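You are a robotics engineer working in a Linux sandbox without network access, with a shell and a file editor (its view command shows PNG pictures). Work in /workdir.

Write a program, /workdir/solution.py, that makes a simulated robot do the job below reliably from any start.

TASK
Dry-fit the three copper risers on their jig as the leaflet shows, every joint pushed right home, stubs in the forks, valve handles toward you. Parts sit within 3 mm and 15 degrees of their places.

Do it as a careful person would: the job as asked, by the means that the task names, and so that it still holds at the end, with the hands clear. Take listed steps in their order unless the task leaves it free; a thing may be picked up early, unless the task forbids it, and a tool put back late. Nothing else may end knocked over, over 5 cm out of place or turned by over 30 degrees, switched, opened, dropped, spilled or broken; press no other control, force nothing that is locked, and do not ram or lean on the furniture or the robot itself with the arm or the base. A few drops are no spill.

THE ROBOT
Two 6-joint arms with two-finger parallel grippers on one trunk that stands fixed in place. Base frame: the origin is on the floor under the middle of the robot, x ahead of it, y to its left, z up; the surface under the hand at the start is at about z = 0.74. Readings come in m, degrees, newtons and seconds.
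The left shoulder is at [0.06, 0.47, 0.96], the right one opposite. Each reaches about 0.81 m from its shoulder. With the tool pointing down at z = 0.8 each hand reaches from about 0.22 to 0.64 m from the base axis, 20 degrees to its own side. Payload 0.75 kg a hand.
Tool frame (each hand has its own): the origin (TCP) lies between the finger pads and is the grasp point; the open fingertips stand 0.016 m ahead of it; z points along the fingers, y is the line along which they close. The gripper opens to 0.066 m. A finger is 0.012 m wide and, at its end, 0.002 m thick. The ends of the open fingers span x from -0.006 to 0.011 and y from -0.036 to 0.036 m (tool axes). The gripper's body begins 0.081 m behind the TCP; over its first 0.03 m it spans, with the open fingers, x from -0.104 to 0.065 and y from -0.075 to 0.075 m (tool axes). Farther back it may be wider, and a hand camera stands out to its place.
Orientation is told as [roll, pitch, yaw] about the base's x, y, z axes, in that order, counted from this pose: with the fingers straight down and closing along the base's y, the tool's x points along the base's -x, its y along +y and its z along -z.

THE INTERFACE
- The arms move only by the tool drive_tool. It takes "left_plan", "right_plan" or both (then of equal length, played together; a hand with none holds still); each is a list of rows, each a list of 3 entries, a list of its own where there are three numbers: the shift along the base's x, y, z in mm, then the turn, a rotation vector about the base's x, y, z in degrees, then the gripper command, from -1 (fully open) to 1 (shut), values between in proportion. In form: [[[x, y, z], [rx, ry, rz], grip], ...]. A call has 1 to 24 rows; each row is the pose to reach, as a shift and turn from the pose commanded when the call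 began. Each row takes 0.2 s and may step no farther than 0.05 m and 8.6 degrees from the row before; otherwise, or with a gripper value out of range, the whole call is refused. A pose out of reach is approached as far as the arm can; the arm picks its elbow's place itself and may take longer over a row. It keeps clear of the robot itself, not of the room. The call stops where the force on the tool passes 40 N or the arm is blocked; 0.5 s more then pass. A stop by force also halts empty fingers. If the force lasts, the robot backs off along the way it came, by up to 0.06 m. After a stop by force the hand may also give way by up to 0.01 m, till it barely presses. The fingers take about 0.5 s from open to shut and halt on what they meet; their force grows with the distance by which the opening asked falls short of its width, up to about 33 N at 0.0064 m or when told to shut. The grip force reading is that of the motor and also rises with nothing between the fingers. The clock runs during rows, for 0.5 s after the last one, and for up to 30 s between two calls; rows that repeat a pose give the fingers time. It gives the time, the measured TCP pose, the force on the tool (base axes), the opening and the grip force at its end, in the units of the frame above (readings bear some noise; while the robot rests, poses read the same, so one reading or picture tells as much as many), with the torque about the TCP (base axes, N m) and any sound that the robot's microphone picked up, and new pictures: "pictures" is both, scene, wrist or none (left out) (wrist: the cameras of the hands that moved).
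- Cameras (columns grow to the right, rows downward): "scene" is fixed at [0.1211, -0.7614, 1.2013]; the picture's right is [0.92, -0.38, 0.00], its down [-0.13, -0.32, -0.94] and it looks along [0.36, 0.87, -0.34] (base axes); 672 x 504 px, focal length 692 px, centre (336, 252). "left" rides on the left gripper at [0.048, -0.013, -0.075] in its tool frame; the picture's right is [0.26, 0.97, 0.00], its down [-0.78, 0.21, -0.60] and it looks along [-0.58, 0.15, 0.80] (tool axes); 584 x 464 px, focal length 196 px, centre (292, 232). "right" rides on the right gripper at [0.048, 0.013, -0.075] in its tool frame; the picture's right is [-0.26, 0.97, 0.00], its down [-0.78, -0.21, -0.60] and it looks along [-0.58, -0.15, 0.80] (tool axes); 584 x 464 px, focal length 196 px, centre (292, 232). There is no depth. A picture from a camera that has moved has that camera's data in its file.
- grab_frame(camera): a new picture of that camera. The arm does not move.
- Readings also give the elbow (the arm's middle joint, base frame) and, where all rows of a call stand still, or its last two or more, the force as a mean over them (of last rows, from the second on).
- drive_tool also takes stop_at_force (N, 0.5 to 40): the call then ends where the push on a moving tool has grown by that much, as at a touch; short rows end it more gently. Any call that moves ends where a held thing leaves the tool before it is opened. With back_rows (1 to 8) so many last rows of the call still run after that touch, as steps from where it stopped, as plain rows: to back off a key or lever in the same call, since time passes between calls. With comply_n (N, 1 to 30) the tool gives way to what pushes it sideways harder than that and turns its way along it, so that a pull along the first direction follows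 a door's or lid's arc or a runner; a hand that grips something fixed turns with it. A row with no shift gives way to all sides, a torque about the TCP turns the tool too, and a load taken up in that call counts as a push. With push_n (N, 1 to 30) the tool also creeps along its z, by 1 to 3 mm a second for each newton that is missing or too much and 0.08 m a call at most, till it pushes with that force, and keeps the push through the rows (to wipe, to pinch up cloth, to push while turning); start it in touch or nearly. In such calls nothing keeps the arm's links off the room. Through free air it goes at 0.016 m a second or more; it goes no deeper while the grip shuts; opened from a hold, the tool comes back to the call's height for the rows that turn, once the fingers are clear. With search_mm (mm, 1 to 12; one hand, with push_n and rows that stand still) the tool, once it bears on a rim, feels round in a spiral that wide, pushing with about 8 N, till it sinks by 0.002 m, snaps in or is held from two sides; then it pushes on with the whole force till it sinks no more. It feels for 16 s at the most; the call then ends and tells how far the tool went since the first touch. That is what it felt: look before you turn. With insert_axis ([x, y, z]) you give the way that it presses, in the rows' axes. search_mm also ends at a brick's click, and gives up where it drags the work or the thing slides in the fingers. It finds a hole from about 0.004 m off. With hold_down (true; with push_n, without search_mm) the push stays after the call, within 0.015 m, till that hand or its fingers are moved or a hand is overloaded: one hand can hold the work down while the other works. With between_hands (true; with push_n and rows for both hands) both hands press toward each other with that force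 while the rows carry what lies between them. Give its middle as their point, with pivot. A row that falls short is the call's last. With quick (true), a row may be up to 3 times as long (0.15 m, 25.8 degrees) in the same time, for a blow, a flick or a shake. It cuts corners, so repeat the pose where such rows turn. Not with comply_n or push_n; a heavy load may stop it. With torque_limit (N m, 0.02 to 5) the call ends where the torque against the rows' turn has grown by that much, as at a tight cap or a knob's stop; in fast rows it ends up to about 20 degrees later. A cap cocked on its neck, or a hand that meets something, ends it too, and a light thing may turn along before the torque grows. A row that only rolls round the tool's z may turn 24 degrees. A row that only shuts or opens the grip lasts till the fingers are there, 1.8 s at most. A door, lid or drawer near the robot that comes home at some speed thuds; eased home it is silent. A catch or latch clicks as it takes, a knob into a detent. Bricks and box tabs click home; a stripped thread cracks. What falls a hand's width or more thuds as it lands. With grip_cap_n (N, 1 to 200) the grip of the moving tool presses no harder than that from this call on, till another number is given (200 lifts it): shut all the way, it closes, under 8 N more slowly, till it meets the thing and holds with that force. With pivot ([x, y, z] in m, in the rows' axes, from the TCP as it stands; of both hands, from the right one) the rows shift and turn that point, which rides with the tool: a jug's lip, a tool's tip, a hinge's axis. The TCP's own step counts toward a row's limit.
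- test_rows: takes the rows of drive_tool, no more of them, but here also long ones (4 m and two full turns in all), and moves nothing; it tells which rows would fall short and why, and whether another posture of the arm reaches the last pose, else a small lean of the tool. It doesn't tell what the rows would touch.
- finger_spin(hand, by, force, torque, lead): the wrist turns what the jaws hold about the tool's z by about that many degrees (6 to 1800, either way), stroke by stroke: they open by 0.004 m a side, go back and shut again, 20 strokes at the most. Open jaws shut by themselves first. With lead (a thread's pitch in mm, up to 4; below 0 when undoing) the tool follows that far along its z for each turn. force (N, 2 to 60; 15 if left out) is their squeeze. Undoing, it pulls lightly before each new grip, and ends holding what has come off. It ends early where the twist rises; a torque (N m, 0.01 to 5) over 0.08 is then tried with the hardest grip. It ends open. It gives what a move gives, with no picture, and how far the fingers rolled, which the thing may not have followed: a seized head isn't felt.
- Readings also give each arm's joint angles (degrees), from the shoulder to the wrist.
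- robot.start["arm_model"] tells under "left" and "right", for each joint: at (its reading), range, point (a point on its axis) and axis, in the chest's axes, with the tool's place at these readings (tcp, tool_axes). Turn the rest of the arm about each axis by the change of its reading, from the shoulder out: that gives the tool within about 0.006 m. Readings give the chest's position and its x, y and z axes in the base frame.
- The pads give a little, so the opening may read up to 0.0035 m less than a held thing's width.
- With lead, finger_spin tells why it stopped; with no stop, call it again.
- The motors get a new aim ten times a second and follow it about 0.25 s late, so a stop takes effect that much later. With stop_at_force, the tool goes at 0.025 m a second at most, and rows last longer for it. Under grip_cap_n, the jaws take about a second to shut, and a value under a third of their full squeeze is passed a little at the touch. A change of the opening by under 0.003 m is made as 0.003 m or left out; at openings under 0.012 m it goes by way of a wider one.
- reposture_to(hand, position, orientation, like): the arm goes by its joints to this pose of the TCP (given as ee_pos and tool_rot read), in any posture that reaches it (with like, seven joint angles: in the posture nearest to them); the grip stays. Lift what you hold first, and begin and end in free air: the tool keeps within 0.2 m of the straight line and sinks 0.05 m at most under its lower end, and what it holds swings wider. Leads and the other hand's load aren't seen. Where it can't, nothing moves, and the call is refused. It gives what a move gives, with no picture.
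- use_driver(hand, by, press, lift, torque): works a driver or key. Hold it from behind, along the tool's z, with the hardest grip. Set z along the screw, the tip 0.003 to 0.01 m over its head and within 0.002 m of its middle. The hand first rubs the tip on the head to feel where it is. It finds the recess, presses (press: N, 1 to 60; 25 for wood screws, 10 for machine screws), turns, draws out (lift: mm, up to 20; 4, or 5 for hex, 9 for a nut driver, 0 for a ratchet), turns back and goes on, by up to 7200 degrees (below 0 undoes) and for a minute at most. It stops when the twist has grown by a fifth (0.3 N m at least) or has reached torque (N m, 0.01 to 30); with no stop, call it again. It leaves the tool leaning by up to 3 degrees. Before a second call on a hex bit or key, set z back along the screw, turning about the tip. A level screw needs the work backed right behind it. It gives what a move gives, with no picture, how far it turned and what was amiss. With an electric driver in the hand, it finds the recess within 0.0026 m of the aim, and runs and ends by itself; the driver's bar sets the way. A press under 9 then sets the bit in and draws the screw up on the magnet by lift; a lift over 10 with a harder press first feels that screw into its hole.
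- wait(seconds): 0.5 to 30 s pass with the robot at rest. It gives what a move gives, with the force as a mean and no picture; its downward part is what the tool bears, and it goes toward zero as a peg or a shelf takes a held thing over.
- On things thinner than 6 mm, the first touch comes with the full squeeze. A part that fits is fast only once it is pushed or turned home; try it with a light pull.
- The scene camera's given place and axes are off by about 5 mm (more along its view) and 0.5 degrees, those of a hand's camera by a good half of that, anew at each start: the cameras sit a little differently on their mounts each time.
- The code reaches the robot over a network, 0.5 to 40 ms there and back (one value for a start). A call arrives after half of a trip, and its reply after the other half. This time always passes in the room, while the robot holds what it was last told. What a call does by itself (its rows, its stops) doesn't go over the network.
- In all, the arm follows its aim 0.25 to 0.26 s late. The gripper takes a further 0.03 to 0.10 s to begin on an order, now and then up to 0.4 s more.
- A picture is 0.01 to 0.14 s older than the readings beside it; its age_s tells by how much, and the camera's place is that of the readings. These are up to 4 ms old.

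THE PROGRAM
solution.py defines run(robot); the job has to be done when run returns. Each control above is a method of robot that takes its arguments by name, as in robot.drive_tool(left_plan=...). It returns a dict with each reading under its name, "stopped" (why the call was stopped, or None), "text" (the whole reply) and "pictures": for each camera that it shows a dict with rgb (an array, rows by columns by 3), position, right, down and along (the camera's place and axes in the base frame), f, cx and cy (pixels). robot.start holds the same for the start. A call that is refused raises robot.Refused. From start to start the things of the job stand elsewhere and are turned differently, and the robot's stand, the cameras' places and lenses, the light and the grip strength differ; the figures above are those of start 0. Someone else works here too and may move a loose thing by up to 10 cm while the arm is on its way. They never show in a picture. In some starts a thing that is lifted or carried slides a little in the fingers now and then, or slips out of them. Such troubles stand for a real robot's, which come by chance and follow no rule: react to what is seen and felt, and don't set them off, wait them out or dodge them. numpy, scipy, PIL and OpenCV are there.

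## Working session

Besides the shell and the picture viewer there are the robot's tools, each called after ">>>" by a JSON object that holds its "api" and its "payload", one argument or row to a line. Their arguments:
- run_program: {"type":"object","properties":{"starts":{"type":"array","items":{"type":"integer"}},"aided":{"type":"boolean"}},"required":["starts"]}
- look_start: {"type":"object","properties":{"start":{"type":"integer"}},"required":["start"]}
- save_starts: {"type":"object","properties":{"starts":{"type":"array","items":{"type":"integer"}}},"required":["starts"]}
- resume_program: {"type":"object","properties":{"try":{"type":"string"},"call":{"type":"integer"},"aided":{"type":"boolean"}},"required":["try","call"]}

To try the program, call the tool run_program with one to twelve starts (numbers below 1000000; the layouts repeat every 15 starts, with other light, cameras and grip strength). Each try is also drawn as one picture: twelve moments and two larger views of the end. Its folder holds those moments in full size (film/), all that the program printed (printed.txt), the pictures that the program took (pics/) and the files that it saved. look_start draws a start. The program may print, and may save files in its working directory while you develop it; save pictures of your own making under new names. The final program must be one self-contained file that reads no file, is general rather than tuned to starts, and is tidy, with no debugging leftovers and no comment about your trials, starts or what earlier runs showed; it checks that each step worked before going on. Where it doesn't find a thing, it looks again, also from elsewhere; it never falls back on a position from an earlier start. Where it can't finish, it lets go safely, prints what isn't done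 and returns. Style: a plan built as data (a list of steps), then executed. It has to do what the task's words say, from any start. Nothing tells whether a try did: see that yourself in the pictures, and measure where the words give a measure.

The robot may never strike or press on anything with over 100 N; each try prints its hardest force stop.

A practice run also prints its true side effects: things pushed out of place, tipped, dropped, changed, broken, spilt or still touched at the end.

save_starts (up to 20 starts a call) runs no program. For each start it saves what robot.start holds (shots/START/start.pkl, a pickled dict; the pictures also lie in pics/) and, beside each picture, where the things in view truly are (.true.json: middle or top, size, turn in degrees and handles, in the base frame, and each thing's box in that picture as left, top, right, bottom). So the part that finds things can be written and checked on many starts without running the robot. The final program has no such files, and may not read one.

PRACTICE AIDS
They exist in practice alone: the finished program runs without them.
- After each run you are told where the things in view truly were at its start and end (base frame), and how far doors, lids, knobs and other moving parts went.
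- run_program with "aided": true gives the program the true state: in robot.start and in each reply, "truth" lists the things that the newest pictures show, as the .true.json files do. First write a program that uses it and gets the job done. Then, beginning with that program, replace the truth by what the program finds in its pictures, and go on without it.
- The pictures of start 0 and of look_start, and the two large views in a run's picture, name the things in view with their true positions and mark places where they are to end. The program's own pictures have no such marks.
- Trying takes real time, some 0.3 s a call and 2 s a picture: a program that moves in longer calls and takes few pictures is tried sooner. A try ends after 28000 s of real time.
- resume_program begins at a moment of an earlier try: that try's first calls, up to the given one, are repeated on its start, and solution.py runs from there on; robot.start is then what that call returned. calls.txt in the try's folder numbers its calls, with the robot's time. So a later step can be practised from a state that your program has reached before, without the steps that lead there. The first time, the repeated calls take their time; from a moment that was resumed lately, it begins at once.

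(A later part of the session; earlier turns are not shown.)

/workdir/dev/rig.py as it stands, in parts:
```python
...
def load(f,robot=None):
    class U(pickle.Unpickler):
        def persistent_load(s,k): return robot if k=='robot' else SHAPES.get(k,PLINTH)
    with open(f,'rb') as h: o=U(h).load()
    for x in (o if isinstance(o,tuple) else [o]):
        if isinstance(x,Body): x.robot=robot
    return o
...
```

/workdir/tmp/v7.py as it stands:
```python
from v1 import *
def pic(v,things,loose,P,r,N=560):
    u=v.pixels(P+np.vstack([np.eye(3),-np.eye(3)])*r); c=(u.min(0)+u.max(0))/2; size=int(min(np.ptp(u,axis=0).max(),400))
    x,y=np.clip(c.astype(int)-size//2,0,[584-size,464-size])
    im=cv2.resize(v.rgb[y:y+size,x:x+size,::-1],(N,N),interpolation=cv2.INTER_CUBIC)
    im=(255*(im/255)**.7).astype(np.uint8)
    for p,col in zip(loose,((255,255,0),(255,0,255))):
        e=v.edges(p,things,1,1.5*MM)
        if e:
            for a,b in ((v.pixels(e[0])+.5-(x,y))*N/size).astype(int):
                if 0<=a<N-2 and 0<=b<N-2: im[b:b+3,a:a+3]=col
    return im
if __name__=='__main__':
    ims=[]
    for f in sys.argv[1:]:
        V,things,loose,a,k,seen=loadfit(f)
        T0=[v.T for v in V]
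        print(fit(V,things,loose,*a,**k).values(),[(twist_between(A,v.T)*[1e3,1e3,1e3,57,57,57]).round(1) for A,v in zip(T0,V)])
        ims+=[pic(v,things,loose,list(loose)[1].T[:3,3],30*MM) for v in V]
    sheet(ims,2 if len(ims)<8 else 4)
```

```bash
cd /workdir && export OMP_NUM_THREADS=1 && python3 tmp/el.py 040_start5 040_start10 | cut -c1-160 | head -120
```

```text
040_start5
  499 1094 r  m(2,0,-47 t4) e(-5,-1,-9 t93) l(-58,1,2 t91)                                     push to -4.0 4N -> -5.4 aside 1.9 [-5.9, 1.2, 4.3]
  500 1097 r  m(0,0,-48 t1) e(-9,0,-9 t92) l(-62,1,3 t92)                                     
  503 1098 r  m(0,0,-48 t1) e(-8,0,-9 t92) l(-62,1,3 t92)                                     
  504 1100 r  m(0,0,-48 t1) e(-9,0,-8 t89) l(-63,1,-1 t88)                                    
  637 1348 r  m(0,0,-48 t1) e(-9,0,-8 t89) l(-63,1,-1 t88) c(-123,2,-1 t94)                   
  638 1349 r  m(0,0,-48 t1) e(-9,0,-8 t89) l(-63,1,-1 t88) c(-124,2,-2 t94)                   
  639 1351 r  m(1,-1,-47 t2) e(-8,-1,-8 t90) l(-61,1,-1 t87) c(-116,3,-3 t94)                  push to 7.7 0.5N -> 11.2 aside 1.8 [-6.3, -6.8, 3.1]
  642 1354 r  m(1,0,-47 t2) e(-8,-1,-8 t90) l(-61,1,-1 t87) c(-105,3,-3 t92)                   push to -2.0 2N -> 0.7 aside 2.1 [-7.5, -5.0, 2.4]
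  643 1357 r  m(1,0,-47 t3) e(-6,-1,-8 t92) l(-59,1,1 t89) c(-100,3,0 t92)                     push to -4.0 4N -> -3.8 aside 3.0 [-5.6, -1.2, 0.9]
  644 1360 r  m(0,0,-48 t1) e(-9,-1,-9 t90) l(-62,1,0 t89) c(-104,2,-1 t91)                   
  646 0 c  m(0,0,-48 t1) e(-9,-1,-9 t90) l(-62,0,0 t89) c(-103,2,-1 t91)                    meas [ 0. 0. -1.2] tilt 3 0.66 0.53
  647 1362 r  m(0,-1,-48 t1) e(-9,-1,-9 t90) l(-62,0,0 t90) c(-103,1,0 t91)                   
  648 1362 r  m(0,-1,-48 t1) e(-9,-1,-9 t90) l(-62,0,-1 t88) c(-103,1,-2 t92)                 
040_start10
  512 1088 r  m(2,0,-47 t4) e(-5,0,-9 t94) l(-58,1,4 t87)                                      push to -4.0 4N -> -5.6 aside 2.4 [-11.5, -6.3, 0.5]
  513 1090 r  m(1,0,-48 t1) e(-8,0,-9 t92) l(-61,1,3 t87)                                     
  516 1092 r  m(0,0,-48 t1) e(-8,0,-9 t92) l(-61,1,3 t87)                                     
  517 1093 r  m(0,0,-48 t0) e(-10,0,-9 t90) l(-64,1,0 t91)                                    
  621 1322 r  m(0,0,-48 t0) e(-10,0,-9 t90) l(-64,1,0 t91) c(-122,2,-1 t93)                   
  624 1324 r  m(0,0,-48 t0) e(-10,0,-9 t90) l(-64,1,0 t91) c(-124,0,-2 t92)                   
  625 1325 r  m(0,0,-48 t0) e(-10,0,-9 t90) l(-64,1,0 t91) c(-123,1,-1 t93)                   
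  626 1327 r  m(0,0,-48 t0) e(-9,0,-9 t90) l(-62,0,0 t90) c(-113,0,-1 t92)                     push to 7.7 0.5N -> 7.8 aside 1.0 [-1.7, 0.3, 0.3]
  629 1330 r  m(0,0,-48 t0) e(-9,0,-9 t91) l(-63,0,0 t91) c(-123,1,-1 t92)                    
  632 1333 r  m(1,0,-48 t1) e(-8,0,-9 t90) l(-62,-1,0 t91) c(-112,-2,-1 t91)                   push to 7.7 0.5N -> 8.1 aside 1.9 [-0.9, -0.8, -0.9]
  635 1336 r  m(0,0,-48 t1) e(-9,0,-9 t91) l(-62,0,0 t91) c(-122,0,-1 t93)                    
  638 1338 r  m(0,0,-48 t1) e(-9,1,-9 t90) l(-62,0,0 t90) c(-110,-1,0 t93)                     push to 7.7 0.5N -> 6.7 aside 0.6 [-1.0, 1.4, 1.3]
  641 1341 r  m(1,0,-47 t3) e(-6,-1,-9 t91) l(-59,1,0 t92) c(-107,3,-2 t93)                    push to -2.0 2N -> 3.3 aside 3.6 [-6.3, -1.4, 3.2]
  642 1344 r  m(2,-1,-47 t4) e(-5,-1,-9 t92) l(-58,1,0 t92) c(-105,3,-1 t94)                   push to -4.0 4N -> 1.2 aside 4.4 [-9.6, -2.4, 2.1]
  643 1347 r  m(1,0,-47 t3) e(-7,0,-9 t91) l(-60,1,0 t92) c(-107,2,-2 t94)                    
  646 1349 r  m(1,0,-47 t2) e(-7,0,-9 t91) l(-61,1,0 t92) c(-107,1,-2 t94)                    
  647 1350 r  m(0,0,-48 t0) e(-10,0,-8 t88) l(-64,1,-1 t93) c(-110,2,-4 t94)                  
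  672 1413 r  m(0,0,-48 t0) e(-10,0,-8 t88) l(-64,1,-1 t94) c(-111,1,-4 t94)                  
  673 1420 l  m(0,0,-48 t0) e(-10,0,-8 t88) l(-64,1,-1 t93) c(-110,2,-3 t94)                  
  674 1423 l  m(0,0,-48 t0) e(-10,0,-8 t89) l(-64,1,-1 t93) c(-110,2,-3 t94)                   watch d143 axis74 own101
  679 1426 r  m(1,0,-48 t2) e(-8,0,-9 t90) l(-61,0,0 t92) c(-103,0,-2 t90)                     push to -2.0 2N -> -4.2 aside 1.4 [-6.6, -6.0, 1.5]
  680 1429 r  m(2,0,-47 t3) e(-6,0,-9 t91) l(-60,1,0 t91) c(-101,1,-1 t91)                     push to -4.0 4N -> -7.2 aside 1.5 [-8.2, -5.3, 1.7]
  681 1432 r  m(0,0,-48 t1) e(-11,1,-9 t89) l(-65,1,0 t92) c(-106,0,-2 t91)                   
  682 0 c  m(0,0,-48 t1) e(-11,1,-9 t90) l(-65,1,0 t92) c(-106,0,-2 t91)                   
  684 1433 r  m(0,0,-48 t1) e(-11,1,-9 t90) l(-65,1,0 t91) c(-106,0,-1 t91)                   
  685 1434 r  m(0,0,-48 t1) e(-11,1,-7 t88) l(-65,1,-1 t94) c(-106,0,-4 t94)                  
```

```bash
cd /workdir && export OMP_NUM_THREADS=1 && python3 tmp/lt.py cold,hot cap 040_start5 040_start10 | cut -c1-175 | head -90; python3 - <<'E'
import pickle
log=pickle.load(open('/workdir/runs/040_start5/log.pkl','rb'))
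r=[x[2] for x in log if x[2].get('truth')][-1]
for t in r['truth']: print(t)
E
```

```text
040_start5 cold cap take cap@[-201, -91] L c7.2 hold[0, 0, 11] d12 az-99/t30/r1 > az-6/t61/r166
   519 watch d134 axis92 own82                                     m(0,0,-44 t0 y-18) t(-7,0,0 t1 y-90) l(-59,-1,0 t91 y-88) c(-131,0,0 t89 y91)
   521 meas [ 0.9 -0.2 30.1] tilt 4 0.61 0.70                      m(0,0,-44 t0 y-18) t(-7,0,0 t1 y-90) l(-59,-1,0 t91 y-88) c(-131,0,0 t89 y91)
   524 meas [ 0.3 0.3 17.5] tilt 1 0.64 0.67                       m(0,0,-44 t0 y-18) t(-7,0,0 t1 y-90) l(-59,-1,0 t91 y-88) c(-118,0,-1 t93 y84)
   525 push to 7.7 0.5N -> 7.4 aside 1.3 [-2.2, 2.1, 0.2]          m(0,0,-44 t1 y-18) t(-7,0,0 t1 y-90) l(-59,0,0 t91 y-89) c(-108,1,-1 t93 y83)
   527 meas [ 0.7 -0.2 6.5] tilt 4 0.69 0.50                       m(0,0,-44 t1 y-18) t(-7,0,0 t1 y-90) l(-59,0,0 t91 y-89) c(-108,1,-1 t93 y83)
   528 push to -2.0 2N -> -2.6 aside 1.8 [-4.9, 3.6, -0.6]         m(1,-1,-44 t2 y-18) t(-6,-2,1 t2 y-91) l(-57,0,0 t91 y-89) c(-98,2,0 t90 y86)
   529 push to -4.0 4N -> -5.0 aside 1.8 [-7.9, 3.1, 0.4]          m(2,0,-44 t4 y-18) t(-3,-1,1 t3 y-91) l(-55,-1,1 t90 y-91) c(-96,0,1 t90 y87)
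   532 meas [ 0.4 0.2 -1.1] tilt 1 0.61 0.49                       m(1,-1,-44 t2 y-17) t(-6,-2,0 t2 y-91) l(-58,0,0 t90 y-91) c(-99,1,0 t89 y88)
   537 fault None 0.63 0.51 long[0.3 0.0 -0.0|0 -1 -1] cap[1.0 0.  m(0,0,-44 t1 y-17) t(-7,-1,0 t1 y-90) l(-59,0,0 t91 y-88) c(-100,0,-1 t91 y89)
040_start5 hot cap take cap@[-128, 257] L c9.5 hold[0, 0, 11] d12 az5/t1/r-86 > az1/t90/r-0
   550 watch d136 axis65 own88                                     m(0,0,-44 t1 y-11) t(-7,0,0 t1 y-89) l(-59,-1,0 t89 y-77) c(-129,0,1 t90 y90)
   552 meas [-0.4 2.7 28.7] tilt 5 0.64 0.50                       m(0,0,-44 t1 y-11) t(-7,0,0 t1 y-89) l(-59,-1,0 t89 y-77) c(-129,0,1 t90 y90)
   555 meas [-4.1 0.1 16.3] tilt 4 0.53 0.56                       m(0,0,-44 t1 y-11) t(-7,0,0 t1 y-89) l(-59,-1,0 t89 y-77) c(-118,-3,0 t94 y93)
   558 meas [ 4.8 -0.5 18.8] tilt 5 0.57 0.53                      m(0,0,-44 t1 y-11) t(-7,0,0 t1 y-89) l(-59,-1,0 t89 y-77) c(-119,-4,6 t90 y92)
   561 meas [-3. 0.9 16.7] tilt 1 0.62 0.53                        m(0,0,-44 t1 y-11) t(-7,0,0 t1 y-89) l(-59,-1,0 t89 y-77) c(-118,-3,0 t96 y96)
   565 meas [ 2.1 -0.8 19. ] tilt 1 0.60 0.52                      m(0,0,-44 t1 y-11) t(-7,0,0 t1 y-89) l(-59,-1,0 t89 y-77) c(-120,-5,3 t95 y96)
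   567 push to 7.7 0.5N -> 11.2 aside 2.9 [-2.2, -0.1, -0.7]       m(1,1,-44 t3 y-11) t(-5,2,1 t3 y-88) l(-57,-1,0 t89 y-77) c(-112,-6,2 t95 y94)
   569 meas [ 0.5 -1.5 10.8] tilt 3 0.50 0.54                      m(1,1,-44 t3 y-11) t(-5,2,1 t3 y-88) l(-57,-1,0 t89 y-78) c(-112,-6,2 t95 y94)
   570 push to -2.0 2N -> 8.1 aside 7.1 [-14.5, 6.2, 5.7]          m(2,1,-44 t5 y-11) t(-3,3,1 t5 y-86) l(-54,-1,0 t88 y-71) c(-109,-10,0 t94 y95)
   571 push to -4.0 4N -> 6.5 aside 14.5 [-16.0, 5.2, 4.4]         m(2,1,-44 t6 y-11) t(-2,4,1 t6 y-85) l(-53,-1,2 t90 y-83) c(-108,-17,2 t93 y93)
   574 meas [ 0.7 -12.4 7.7] tilt 1 0.46 0.48                      m(2,1,-44 t5 y-11) t(-2,1,1 t5 y-87) l(-54,-1,3 t92 y-108) c(-109,-15,4 t93 y94)
   577 meas [ 1. -1.4 18.1] tilt 2 0.62 0.48                       m(0,0,-44 t1 y-12) t(-7,0,0 t1 y-90) l(-59,1,0 t89 y-79) c(-119,-3,2 t93 y95)
   579 push to 7.7 0.5N -> 11.6 aside 4.0 [-3.2, -0.1, -0.6]       m(1,0,-44 t3 y-12) t(-5,1,1 t2 y-88) l(-57,-1,0 t89 y-77) c(-112,-5,1 t95 y94)
   581 watch d120 axis75 own81                                     m(1,0,-44 t3 y-12) t(-5,1,1 t3 y-88) l(-56,-1,1 t89 y-81) c(-112,-5,2 t95 y94)
   583 meas [ 1.6 -0.5 8.1] tilt 3 0.65 0.45                       m(1,0,-44 t3 y-12) t(-5,1,1 t3 y-88) l(-56,-1,1 t89 y-81) c(-112,-5,2 t95 y94)
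   584 push to -2.0 2N -> 6.9 aside 8.5 [-12.8, 3.5, 1.7]          m(2,1,-44 t6 y-12) t(-2,3,1 t5 y-86) l(-54,-1,1 t89 y-81) c(-108,-10,1 t91 y92)
   585 push to -4.0 4N -> 6.0 aside 13.5 [-16.4, 5.2, 3.1]         m(3,1,-44 t6 y-12) t(-1,4,1 t6 y-85) l(-53,-1,3 t91 y-93) c(-108,-15,3 t91 y91)
   588 meas [ -2.7 -11.4 10.7] tilt 4 0.65 0.61                    m(2,1,-44 t5 y-12) t(-3,1,1 t3 y-88) l(-55,-1,1 t89 y-78) c(-109,-15,-2 t90 y91)
   591 meas [ 0.5 1.1 18.4] tilt 1 0.67 0.53                       m(0,0,-44 t1 y-12) t(-7,0,0 t1 y-90) l(-59,0,0 t89 y-78) c(-119,0,0 t91 y94)
   593 push to 7.7 0.5N -> 8.0 aside 2.6 [-2.9, 3.1, 0.8]          m(1,0,-44 t1 y-12) t(-6,0,0 t1 y-89) l(-58,-1,1 t91 y-106) c(-108,-2,2 t91 y93)
   595 meas [ 0.1 -0.1 7.6] tilt 2 0.65 0.48                       m(1,0,-44 t1 y-12) t(-6,0,0 t1 y-89) l(-58,-1,1 t91 y-106) c(-108,-2,2 t91 y93)
   596 push to -2.0 2N -> -1.8 aside 1.1 [-1.7, -0.8, -1.6]        m(1,0,-44 t2 y-12) t(-6,0,1 t2 y-89) l(-57,-1,1 t90 y-84) c(-98,-2,0 t90 y91)
   597 push to -4.0 4N -> -4.4 aside 1.7 [-6.7, -1.0, -0.6]        m(2,0,-44 t4 y-12) t(-3,1,1 t3 y-89) l(-55,-1,1 t90 y-88) c(-96,-2,1 t90 y92)
   600 meas [ 0.1 0.8 -1.7] tilt 2 0.61 0.46                       m(1,0,-44 t1 y-12) t(-7,1,0 t2 y-89) l(-58,0,0 t90 y-87) c(-99,-1,0 t90 y93)
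   605 fault None 0.63 0.41 long[0.1 -0.2 -0.3|0 -0 1] cap[0.9 -0  m(0,0,-44 t1 y-12) t(-7,1,0 t2 y-89) l(-59,0,0 t89 y-80) c(-100,-1,-1 t91 y92)
040_start10 cold cap take cap@[-185, 293] L c6.2 hold[0, 0, 11] d12 az70/t50/r0 > az-7/t40/r171
   534 watch d125 axis103 own69                                    m(0,0,-44 t1 y7) t(-7,-1,0 t179 y89) l(-59,0,0 t89 y85) c(-129,0,3 t90 y90)
   536 meas [ 3.9 -2.1 27.9] tilt 3 0.60 0.54                      m(0,0,-44 t1 y7) t(-7,-1,0 t179 y89) l(-59,0,0 t89 y85) c(-129,0,3 t90 y90)
   539 meas [-0.2 1.1 17.7] tilt 2 0.64 0.59                       m(0,0,-44 t1 y7) t(-7,-1,0 t179 y89) l(-59,0,0 t89 y85) c(-118,3,-1 t88 y90)
   540 push to 7.7 0.5N -> 6.9 aside 1.0 [0.5, -3.8, -3.7]         m(1,0,-44 t1 y7) t(-6,0,0 t179 y90) l(-58,1,0 t90 y89) c(-108,1,1 t86 y92)
   542 meas [ 0.5 -0.5 5.9] tilt 3 0.57 0.58                       m(1,0,-44 t1 y7) t(-6,0,0 t179 y90) l(-58,1,0 t90 y89) c(-108,1,1 t86 y92)
   543 push to -2.0 2N -> 4.8 aside 2.9 [-8.5, 7.5, 2.6]           m(1,0,-44 t3 y7) t(-4,0,1 t178 y91) l(-56,-1,0 t89 y82) c(-105,-2,-1 t85 y94)
   544 push to -4.0 4N -> 3.1 aside 5.4 [-10.7, 6.4, 4.0]          m(2,1,-44 t4 y7) t(-4,2,1 t177 y93) l(-55,-1,0 t88 y77) c(-104,-4,-1 t87 y93)
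   547 meas [-0.1 -0.6 2.6] tilt 2 0.55 0.65                       m(1,0,-44 t3 y7) t(-5,1,1 t178 y92) l(-57,-1,0 t89 y87) c(-105,-2,0 t87 y93)
   548 push to -2.0 2N -> 4.1 aside 3.2 [-3.4, -0.4, 0.1]          m(1,0,-44 t3 y7) t(-4,1,1 t178 y92) l(-56,-1,0 t89 y87) c(-105,-3,0 t87 y92)
   549 push to -4.0 4N -> 2.9 aside 3.5 [-7.9, 4.3, 0.6]           m(2,0,-44 t4 y7) t(-4,1,1 t177 y92) l(-56,-1,0 t89 y85) c(-103,-3,0 t87 y92)
   552 meas [ 0.1 -0.8 3.6] tilt 3 0.61 0.59                       m(1,0,-44 t2 y7) t(-5,0,1 t178 y91) l(-57,-1,1 t90 y91) c(-104,-2,1 t88 y91)
   553 push to -2.0 2N -> -2.0 aside 1.7 [-2.8, 1.8, 1.3]          m(1,0,-44 t2 y7) t(-5,0,1 t178 y90) l(-57,1,1 t90 y93) c(-98,1,2 t88 y91)
   554 push to -4.0 4N -> -4.7 aside 2.7 [-6.5, 2.4, 2.4]          m(2,0,-44 t4 y7) t(-3,0,1 t176 y90) l(-55,0,2 t91 y95) c(-96,0,3 t89 y91)
   557 meas [-0.7 -0.3 -0.7] tilt 1 0.64 0.65                      m(0,0,-44 t0 y7) t(-7,0,0 t180 y90) l(-59,0,0 t90 y90) c(-100,0,0 t88 y91)
   562 fault None 0.66 0.54 long[-0.4 0.9 -0.3|0 -0 -0] cap[0.7 0  m(0,0,-44 t0 y7) t(-7,0,0 t179 y90) l(-59,0,0 t89 y85) c(-100,1,-1 t91 y89)
040_start10 hot cap take cap@[-286, 216] L c6.7 hold[0, 0, 11] d12 az-150/t50/r-0 > az-20/t43/r153
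   572 watch d134 axis85 own89                                     m(0,0,-44 t1 y-14) t(-7,1,0 t1 y-89) l(-59,-1,0 t89 y89) c(-128,1,2 t90 y91)
   574 meas [ 3. 3.5 27.5] tilt 2 0.66 0.62                        m(0,0,-44 t1 y-14) t(-7,1,0 t1 y-89) l(-59,-1,0 t89 y89) c(-128,1,2 t90 y91)
   578 meas [-0.8 1.2 19.3] tilt 2 0.65 0.53                       m(0,0,-44 t1 y-14) t(-7,1,0 t1 y-89) l(-59,-1,0 t89 y89) c(-120,-2,-1 t91 y92)
   580 push to 7.7 0.5N -> 7.1 aside 0.9 [-2.7, 2.6, 3.0]          m(0,0,-44 t1 y-15) t(-7,0,0 t0 y-89) l(-59,-1,0 t90 y89) c(-108,-2,0 t89 y91)
   582 meas [-0.2 -0.5 6.8] tilt 1 0.67 0.52                       m(0,0,-44 t1 y-15) t(-7,0,0 t0 y-89) l(-59,-1,0 t90 y89) c(-108,-2,0 t89 y91)
   583 push to -2.0 2N -> -2.3 aside 0.7 [-5.2, 5.1, 4.0]          m(1,0,-44 t3 y-15) t(-5,0,1 t1 y-89) l(-57,-1,0 t89 y86) c(-98,-2,-1 t90 y92)
   584 push to -4.0 4N -> -4.2 aside 1.2 [-8.3, 4.3, 3.3]          m(2,1,-44 t4 y-15) t(-4,2,1 t3 y-87) l(-55,-1,1 t89 y89) c(-96,-3,0 t91 y92)
   587 meas [-2. -1.4 0.1] tilt 3 0.46 0.49                        m(0,1,-44 t1 y-14) t(-7,1,1 t1 y-89) l(-59,0,0 t88 y83) c(-100,-1,-2 t90 y92)
   592 fault None 0.47 0.55 long[0.2 -0.5 -0.2|-0 2 0] cap[0.1 -1  m(0,0,-44 t1 y-14) t(-7,1,0 t1 y-89) l(-59,0,0 t89 y89) c(-100,-2,-1 t91 y92)
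{'name': 'medium cut tube', 'centre': [0.645, -0.031, 0.797], 'size': [0.016, 0.016, 0.065], 'yaw': -14.0, 'tilt': 1, 'foot_top_z': [0.765, 0.83]}
{'name': 'medium cut tube', 'centre': [0.645, 0.05, 0.8], 'size': [0.016, 0.016, 0.065], 'yaw': -17.0, 'tilt': 0, 'foot_top_z': [0.768, 0.833]}
{'name': 'medium cut tube', 'centre': [0.645, 0.13, 0.8], 'size': [0.016, 0.016, 0.065], 'yaw': -13.0, 'tilt': 0, 'foot_top_z': [0.768, 0.833]}
{'name': 'bright copper tee', 'centre': [0.637, 0.13, 0.845], 'size': [0.017, 0.033, 0.05], 'yaw': -90.0, 'tilt': 0, 'foot_top_z': [0.82, 0.87]}
{'name': 'bright copper tee', 'centre': [0.637, 0.05, 0.845], 'size': [0.017, 0.033, 0.05], 'yaw': -91.0, 'tilt': 0, 'foot_top_z': [0.82, 0.87]}
{'name': 'bright copper elbow', 'centre': [0.636, -0.031, 0.836], 'size': [0.017, 0.037, 0.037], 'yaw': 89.0, 'tilt': 90, 'foot_top_z': [0.818, 0.855]}
{'name': 'long cut tube', 'centre': [0.583, -0.03, 0.844], 'size': [0.016, 0.016, 0.095], 'yaw': 87.0, 'tilt': 88, 'foot_top_z': [0.832, 0.857]}
{'name': 'bright end cap', 'centre': [0.544, 0.129, 0.845], 'size': [0.017, 0.017, 0.015], 'yaw': 91.0, 'tilt': 90, 'foot_top_z': [0.833, 0.857]}
{'name': 'long cut tube', 'centre': [0.585, 0.129, 0.845], 'size': [0.016, 0.016, 0.095], 'yaw': -98.0, 'tilt': 90, 'foot_top_z': [0.837, 0.853]}
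{'name': 'bright end cap', 'centre': [0.542, -0.029, 0.843], 'size': [0.017, 0.017, 0.015], 'yaw': -96.0, 'tilt': 92, 'foot_top_z': [0.831, 0.855]}
{'name': 'long cut tube', 'centre': [0.585, 0.05, 0.845], 'size': [0.016, 0.016, 0.095], 'yaw': -90.0, 'tilt': 90, 'foot_top_z': [0.835, 0.855]}
{'name': 'bright end cap', 'centre': [0.544, 0.05, 0.845], 'size': [0.017, 0.017, 0.015], 'yaw': 90.0, 'tilt': 90, 'foot_top_z': [0.833, 0.857]}
{'name': 'short cut tube', 'centre': [0.645, 0.05, 0.879], 'size': [0.016, 0.016, 0.045], 'yaw': -137.0, 'tilt': 0, 'foot_top_z': [0.857, 0.902]}
{'name': 'short cut tube', 'centre': [0.645, 0.13, 0.879], 'size': [0.016, 0.016, 0.045], 'yaw': -177.0, 'tilt': 0, 'foot_top_z': [0.857, 0.902]}
{'name': 'red-handled ball valve', 'centre': [0.633, 0.13, 0.914], 'size': [0.029, 0.048, 0.049], 'yaw': -90.0, 'tilt': 1, 'foot_top_z': [0.889, 0.939]}
{'name': 'water hammer arrester', 'centre': [0.644, 0.049, 0.966], 'size': [0.026, 0.026, 0.08], 'yaw': 176.0, 'tilt': 1, 'foot_top_z': [0.926, 1.006]}
```

```bash
cd /workdir && sed -n '/^\[394 /,/^\[520 /p' runs/040_start3/exp.txt | grep -v hover | cut -c1-330 | head -30; cat runs/040_start3/printed.txt | head -30; python3 tmp/el.py 040_start3 | cut -c1-170 | head -70
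```

```text
[394 1015s]   meas [ 0.6 -1.5 17.5] tilt 3 0.74 0.66 bias [-0.5 -0.8 -0.4] slip [-0.1  0.3 -5.8] [ 2.  5. -0.] elbo[0.0 -0.7 -0.6|0 1 -1] medi(545,-130,797 t0 y105) elbo(535,-130,835 t90 y92) long(465,-128,847 t92 y128)
[396 1020s]      push to 6.7 0.5N -> 7.9 aside 0.6 [0.9, 2.1, 2.2]
[399 1118s] == mount return long tube -> ['review'] clock 848 cpu 154 mem 456
[408 1142s]   fault None 0.51 0.73 elbo[0.6 -0.8 1.1|0 0 0] long[0.3 0.3 -0.9|0 -4 -1] rel 0.4 medi(545,-130,797 t1 y104) elbo(536,-131,838 t89 y90) long(475,-129,843 t85 y23)
[408 1142s] == review return long tube -> [] clock 875 cpu 155 mem 456
[408 1145s] take cap@[-271, 180] R c5.6 hold[0, 0, 11] d12 az121/t51/r1 > az21/t43/r-153
[412 1156s]   sight True 0.71 [-1.2  1.1 -0.8] [ 0. -0. -0.] [271.1 131.9 744.7] cap(275,129,747 t0 y118)
[416 1164s]   width 0.0166
[419 1177s]   watch d117 axis100 own92
[421 1179s]   meas [ 3.1 -3.2 29.1] tilt 0 0.65 0.57 bias [ 0.2 -0.4 -0. ] slip [ 0.6  0.3 -1.1] [-0.  0.  0.] long[0.9 0.6 -0.3|0 -1 -1] medi(545,-50,801 t1 y131) tee(538,-50,845 t179 y89) long(486,-49,845 t89 y-82) cap(416,-52,848 t90 y89)
[425 1185s]   meas [ 0.9  0.3 18.8] tilt 1 0.65 0.48 bias [ 0.4 -0.2 -0.6] slip [ 0.7  0.5 -0.9] [-1. -0.  1.] long[0.9 0.7 -0.3|0 -1 -1] medi(545,-50,801 t1 y131) tee(538,-50,845 t179 y89) cap(426,-48,845 t90 y89) long(486,-49,845 t89 y-82)
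[426 1188s]      push to 7.7 0.5N -> 7.4 aside 0.4 [-1.7, -2.0, 2.0]
[428 1190s]   meas [ 0.5 -0.4  7.2] tilt 4 0.57 0.46 bias [ 0.5 -0.4 -0.4] slip [ 1.6  0.5 -1.3] [-0.  3.  1.] long[1.0 0.9 -0.3|-0 0 -0] medi(545,-50,801 t0 y131) tee(538,-50,845 t180 y89) cap(437,-49,845 t91 y88) long(486,-49,845 t90 y-90)
[429 1194s]      push to -2.0 2N -> -1.9 aside 0.3 [-4.4, -2.1, 3.6]
[430 1198s]      push to -4.0 4N -> -3.1 aside 1.0 [-6.2, -1.4, 3.1]
[433 1205s]   meas [-0.2  0.  -1.3] tilt 4 0.59 0.56 bias [-0.  -0.4  0.1] slip [ 1.5  0.  -1.9] [0. 7. 0.] long[0.2 0.7 -0.4|0 -1 -0] medi(546,-50,801 t1 y131) cap(445,-50,844 t90 y91) long(487,-49,845 t89 y-80) tee(538,-49,846 t179 y90)
[438 1211s]   fault None 0.64 0.58 long[0.6 0.4 -0.4|0 -1 -0] cap[1.6 0.4 -0.5|0 -2 2] rel -1.0 medi(546,-50,801 t1 y131) cap(445,-50,844 t91 y88) tee(538,-49,845 t179 y90) long(487,-49,845 t89 y-83)
[438 1211s] == mount cold cap -> [] clock 929 cpu 163 mem 456
[438 1215s] take cap@[-241, 14] L c6.6 hold[0, 0, 11] d12 az-100/t50/r-0 > az-20/t43/r153
[443 1226s]   sight True 0.73 [ 0.  -0.2 -1. ] [-0. -0.  0.] [303.6 -34.6 744. ] cap(305,-36,747 t0 y60)
[446 1232s]   width 0.0166
[448 1244s]   watch d130 axis80 own84
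[450 1246s]   meas [ 1.9 -2.  27.9] tilt 1 0.65 0.63 bias [-0.2  0.3  0. ] slip [-0.2  0.2 -0.8] [-0.  0.  0.] long[-0.5 0.4 -0.1|-0 -1 -1] medi(545,30,801 t1 y-3) tee(537,29,845 t1 y-90) long(485,30,845 t89 y86) cap(416,30,846 t90 y-92)
[454 1252s]   meas [-0.5 -0.3 17.4] tilt 0 0.67 0.61 bias [-0.3  0.2 -0.3] slip [-0.4  0.1 -0.5] [-1.  0.  1.] long[-0.3 0.5 0.1|0 -1 -1] medi(545,30,801 t1 y-3) cap(426,31,844 t90 y-93) tee(537,29,845 t1 y-90) long(485,30,845 t89 y86)
[455 1255s]      push to 7.7 0.5N -> 10.3 aside 2.5 [-2.4, 2.5, 2.6]
[457 1257s]   meas [ 0.1  0.2 10.3] tilt 3 0.65 0.47 bias [-0.2  0.3 -0.4] slip [-0.5  0.1 -0.4] [-1.  1.  1.] long[-0.4 -0.4 -0.4|0 -1 1] medi(546,30,801 t2 y-3) cap(433,29,844 t90 y-135) long(487,29,845 t89 y86) tee(539,30,846 t1 y-89)
[458 1260s]      push to -2.0 2N -> -1.2 aside 1.9 [-4.6, 2.8, 2.6]
[459 1264s]      push to -4.0 4N -> -4.4 aside 2.5 [-4.4, 0.9, 0.5]
[462 1270s]   meas [ 0.1 -0.4 -1.1] tilt 3 0.67 0.49 bias [-0.1  0.5 -0. ] slip [-0.2  0.2 -0.7] [-1.  2.  1.] long[-0.2 0.6 0.1|-0 0 -0] medi(545,30,801 t1 y-4) tee(538,30,845 t1 y-91) long(486,30,845 t90 y90) cap(445,30,845 t90 y-83)
[467 1276s]   fault None 0.71 0.53 long[-0.1 0.3 -0.2|0 -1 -0] cap[0.5 0.5 -0.9|-0 1 1] rel -0.6 medi(545,30,801 t1 y-4) cap(445,30,844 t91 y-105) tee(538,30,845 t1 y-90) long(486,30,845 t89 y87)
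undone [('refit', Step(part='arrester', riser='cold', base='blue valve'))]
040_start3
  391 0 c  m(1,0,-48 t2) e(-8,0,-9 t90) l(-73,2,1 t92)                                      meas [-1. -0.9 11.6] tilt 3 0.56 0.64
  392 808 r  m(0,0,-48 t0) e(-10,0,-10 t90) l(-80,2,2 t92)                                   
  395 811 r  m(0,0,-48 t0) e(-10,0,-10 t90) l(-80,1,1 t92)                                   
  396 813 r  m(1,0,-47 t3) e(-7,1,-9 t92) l(-71,1,1 t90)                                      push to 6.7 0.5N -> 7.9 aside 0.6 [0.9, 2.1, 2.2]
  397 844 r  m(0,0,-48 t1) e(-9,-1,-9 t92) l(-69,0,1 t90)                                    
  398 846 r  m(0,0,-48 t1) e(-9,-1,-7 t89) l(-70,1,-2 t85)                                   
  485 1030 r  m(1,0,-48 t2) e(-8,0,-7 t90) l(-68,1,-2 t85) c(-123,2,-6 t91)                   
  486 1031 r  m(1,0,-48 t1) e(-8,0,-7 t90) l(-68,0,-2 t85) c(-122,0,-6 t91)                   
  489 1034 r  m(1,0,-48 t1) e(-8,1,-8 t91) l(-69,0,-1 t85) c(-119,-1,-5 t92)                  
  490 1036 r  m(1,0,-47 t3) e(-6,0,-9 t94) l(-65,1,-1 t86) c(-111,2,-4 t92)                    push to 7.7 0.5N -> 9.2 aside 2.3 [-2.4, 1.8, -1.5]
  493 1038 r  m(2,0,-47 t5) e(-4,-1,-8 t96) l(-61,2,-1 t85) c(-107,4,-5 t95)                   push to -2.0 2N -> 4.8 aside 5.1 [-9.6, -1.0, 0.5]
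  494 1042 r  m(3,0,-47 t6) e(-2,0,-8 t97) l(-59,-1,-1 t84) c(-100,-1,-5 t96)                  push to -4.0 4N -> -3.0 aside 2.2 [-10.9, -2.8, 2.7]
  495 1045 r  m(2,0,-47 t3) e(-6,1,-8 t93) l(-63,1,-1 t85) c(-104,1,-4 t95)                   
  499 1048 r  m(1,0,-47 t2) e(-8,0,-8 t92) l(-65,1,-1 t86) c(-106,1,-4 t95)                   
  524 1111 r  m(1,0,-47 t2) e(-7,0,-8 t91) l(-66,1,-1 t86) c(-107,1,-4 t95)                   
  525 1118 l  m(1,0,-47 t2) e(-7,0,-8 t90) l(-66,1,-1 t87) c(-107,2,-3 t94)                   
  526 1122 l  m(1,0,-47 t2) e(-8,0,-8 t90) l(-66,1,-1 t87) c(-107,2,-3 t94)                    watch d145 axis69 own104
  529 1125 r  m(1,0,-47 t3) e(-6,0,-9 t92) l(-64,1,0 t88) c(-105,2,-2 t91)                     push to -2.0 2N -> -1.5 aside 0.7 [-8.3, -4.7, 1.1]
  530 1127 r  m(2,0,-47 t4) e(-5,0,-9 t94) l(-61,1,1 t89) c(-102,2,0 t91)                      push to -4.0 4N -> -4.3 aside 1.4 [-10.9, -3.7, 0.7]
  531 1130 r  m(0,0,-48 t0) e(-10,0,-10 t90) l(-63,1,0 t90) c(-104,1,0 t91)                   
  535 1132 r  m(0,0,-48 t0) e(-10,1,-8 t89) l(-64,1,-1 t87) c(-105,1,-3 t93)                  
```

```bash
cd /workdir && python3 tmp/cat.py 1 runs/040_start3/0408_g.jpg 2>&1 | tail -1; cat tmp/cat.py; ls runs/040_start3/ | head -5; grep -h "RECOVER\|UNDONE" runs/040_start*/exp.txt | cut -c1-220; cat tmp/rp.py
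```

```text
import sys,cv2,numpy as np
W=int(sys.argv[1]); ims=[cv2.imread(f) for f in sys.argv[2:]]; H=min(i.shape[0] for i in ims); H=min(H,480)
ims=[cv2.resize(i,None,fx=H/i.shape[0],fy=H/i.shape[0],interpolation=cv2.INTER_AREA) for i in ims]
for i,f in zip(ims,sys.argv[2:]): cv2.putText(i,f.split('/')[-1][:12],(5,20),0,.7,(255,255,255),2)
rows=[np.hstack(ims[i:i+W]) for i in range(0,len(ims),W)]; w=max(r.shape[1] for r in rows)
cv2.imwrite('/workdir/tmp/m.png',np.vstack([np.pad(r,((0,0),(0,w-r.shape[1]),(0,0))) for r in rows]))
0071_s.jpg
0082_m.jpg
0086_m.jpg
0089_m.jpg
0094_m.jpg
[458 1290s] RECOVER the left arm finds no clear way ['work', 'mount', 'fasten']
[481 1344s] RECOVER a long tube is not where it was ['work', 'mount', 'fetch', 'take', 'grip']
[598 1630s] RECOVER a cap is not where it was ['work', 'mount', 'fetch', 'take']
[867 2251s] RECOVER the right arm finds no clear way ['work', 'mount', 'go']
[867 2267s] RECOVER the right arm finds no clear way ['work', 'recover', 'stow', 'set_down', 'go']
[867 2283s] RECOVER the right arm finds no clear way ['work', 'recover', 'stow', 'set_down', 'go']
[867 2299s] RECOVER the right arm finds no clear way ['work', 'recover', 'stow', 'set_down', 'go']
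[867 2315s] RECOVER the right arm finds no clear way ['work', 'recover', 'stow', 'set_down', 'go']
[867 2331s] RECOVER the right arm finds no clear way ['work', 'recover', 'stow', 'set_down', 'go']
[978 2627s] RECOVER None None
[980 2635s] UNDONE []
[368 1062s] RECOVER the right arm cannot follow a straight line there ['work', 'mount', 'fasten']
[369 1066s] RECOVER stopped in row 5 (right hand): the held thing left the tool; the commanded pose is now the measured one ['work', 'recover', 'stow', 'set_down', 'go', 'move', 'play']
[481 1368s] RECOVER the left arm finds no clear way ['work', 'refit', 'fasten']
[517 1512s] RECOVER no medium tube is to be found ['work', 'mount', 'fetch', 'next_move']
[602 1742s] RECOVER a medium tube is not where it was ['work', 'mount', 'fetch', 'take', 'grip']
[661 1905s] RECOVER no medium tube is to be found ['work', 'mount', 'fetch', 'next_move']
[741 2114s] RECOVER a medium tube is not where it was ['work', 'mount', 'fetch', 'take', 'grip']
[777 2247s] RECOVER a medium tube is not where it was ['work', 'mount', 'fetch', 'carry', 'take']
[790 2295s] RECOVER a medium tube is not where it was ['work', 'mount', 'fetch', 'take']
[801 2329s] RECOVER None None
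[802 2332s] UNDONE [('mount', Step(part='medium tube', riser='cold', base='flange')), ('review', Step(part='medium tube', riser='cold', base='flange')), ('refit', Step(part='tee', riser='cold', base='medium tube')), ('mo
[286 779s] RECOVER a elbow is not where it was ['work', 'mount', 'fetch', 'carry', 'take']
[340 950s] RECOVER no elbow is to be found ['work', 'mount', 'fetch', 'next_move']
[406 1142s] RECOVER no elbow is to be found ['work', 'mount', 'fetch', 'next_move']
[446 1231s] RECOVER a elbow is not where it was ['work', 'mount', 'fetch', 'carry', 'take']
[497 1348s] RECOVER no elbow is to be found ['work', 'mount', 'fetch', 'next_move']
[558 1489s] RECOVER a elbow is not where it was ['work', 'mount', 'fetch', 'carry', 'take']
[666 1682s] RECOVER the elbow does not come to hand ['work', 'mount', 'fetch']
[763 1856s] RECOVER None None
[764 1860s] UNDONE [('mount', Step(part='elbow', riser='return', base='medium tube')), ('mount', Step(part='long tube', riser='cold', base='tee')), ('mount', Step(part='long tube', riser='hot', base='tee')), ('mount', St
[909 2306s] RECOVER None None
[911 2310s] UNDONE [('refit', Step(part='arrester', riser='cold', base='blue valve'))]
[151 472s] RECOVER a medium tube is not where it was ['work', 'mount', 'fetch', 'take']
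[611 1571s] RECOVER a cap is not where it was ['work', 'mount', 'fetch', 'take']
[828 2055s] RECOVER the left arm finds no clear way ['work', 'mount', 'fetch', 'take', 'approach', 'go']
[928 2294s] RECOVER None None
[930 2299s] UNDONE []
[386 1061s] RECOVER a long tube is not where it was ['work', 'mount', 'fetch', 'take']
[1050 2786s] RECOVER None None
[1052 2793s] UNDONE [('refit', Step(part='cap', riser='return', base='long tube'))]
"replay the measures of a run with the current code"
from v7 import *
import glob,re
def replay(run,lo=0,hi=9999,show=()):
    cps=sorted(glob.glob(f'runs/{run}/cp*.pkl')); j=load(cps[0]); key=None; ims=[]
    lines={int(m[1]):l for l in open(f'runs/{run}/exp.txt') if (m:=re.match(r'\[(\d+) \d+s\]   meas',l))}
    last=None
    for f in sorted(glob.glob(f'runs/{run}/fits/*')):
        n=int(f.split('/')[-1][:4])
        if not lo<=n<=hi: continue
        if 'measure' not in f: last=None; continue
        V,things,loose,a,k,seen=loadfit(f); base,part=list(loose)
        riser=min(RISERS,key=lambda r:abs(j.places[r,'flange'][1,3]-base.T[1,3])); step=Step(part.name,riser,base.name)
        arm=min(j.arms,key=lambda A:norm(A.camera(V[0].counted+A.offset)[:3,3]-V[0].eye))
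        arm.counted=V[0].counted; believed=arm.camera()
        if last is None:
            arm.bias=np.eye(4); arm.grip=inv(arm.pose())@believed@inv(V[0].T)@part.T; doubt=1.5; print(step)
        else: doubt=1
        last=n; V[0].T=believed; arm.held=part; part.T=arm.pose()@arm.grip; j.mounted[riser,base.name]=base
        views=iter(V); j.look=lambda arm:next(views); j.things=lambda *but:things; j.landmarks=a[0]
        pose=j.places[riser,part.name]
        seat=Job.measure(j,arm,step,pose,doubt)
        x=None if seat is None else ((inv(frame(swing(Z,seat[:3,2]),seat[:3,3]))@part.T)[:3,3]/MM).round(1)
        b=(apply(arm.bias,part.T[:3,3])-part.T[:3,3])/MM
        print(n,x,SH[0],'bias',b.round(1),'grip',(arm.grip[:3,3]/MM).round(1),'   was',lines[n].split('meas')[1][:38],flush=True)
        if n in show:
            part.T=inv(arm.bias)@part.T; ims+=[pic(v,things,loose,part.T[:3,3],30*MM) for v in V]
    if ims: sheet(ims,2 if len(ims)<8 else 4)
SH=[0]; _fit=sol.fit
def fit2(views,things,loose,*a,**k):
    r=_fit(views,things,loose,*a,**k); s=''
    for t in loose:
        s+=f'{r[t]:.2f}('
        for v in views:
            e=v.edges(t,things,3,1.5*MM)
            s+='- ' if not e else f'{(e[3]*np.exp(-.5*(e[2]/.7)**2)).sum(1).clip(max=1).mean():.2f}/{len(e[0])} '
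        s=s[:-1]+') '
    SH[0]=s; return r
sol.fit=fit2
if __name__=='__main__': replay(sys.argv[1],*map(int,sys.argv[2:4]),show=list(map(int,sys.argv[4:])))
```

View /workdir/runs/040_start3/0408_g.jpg

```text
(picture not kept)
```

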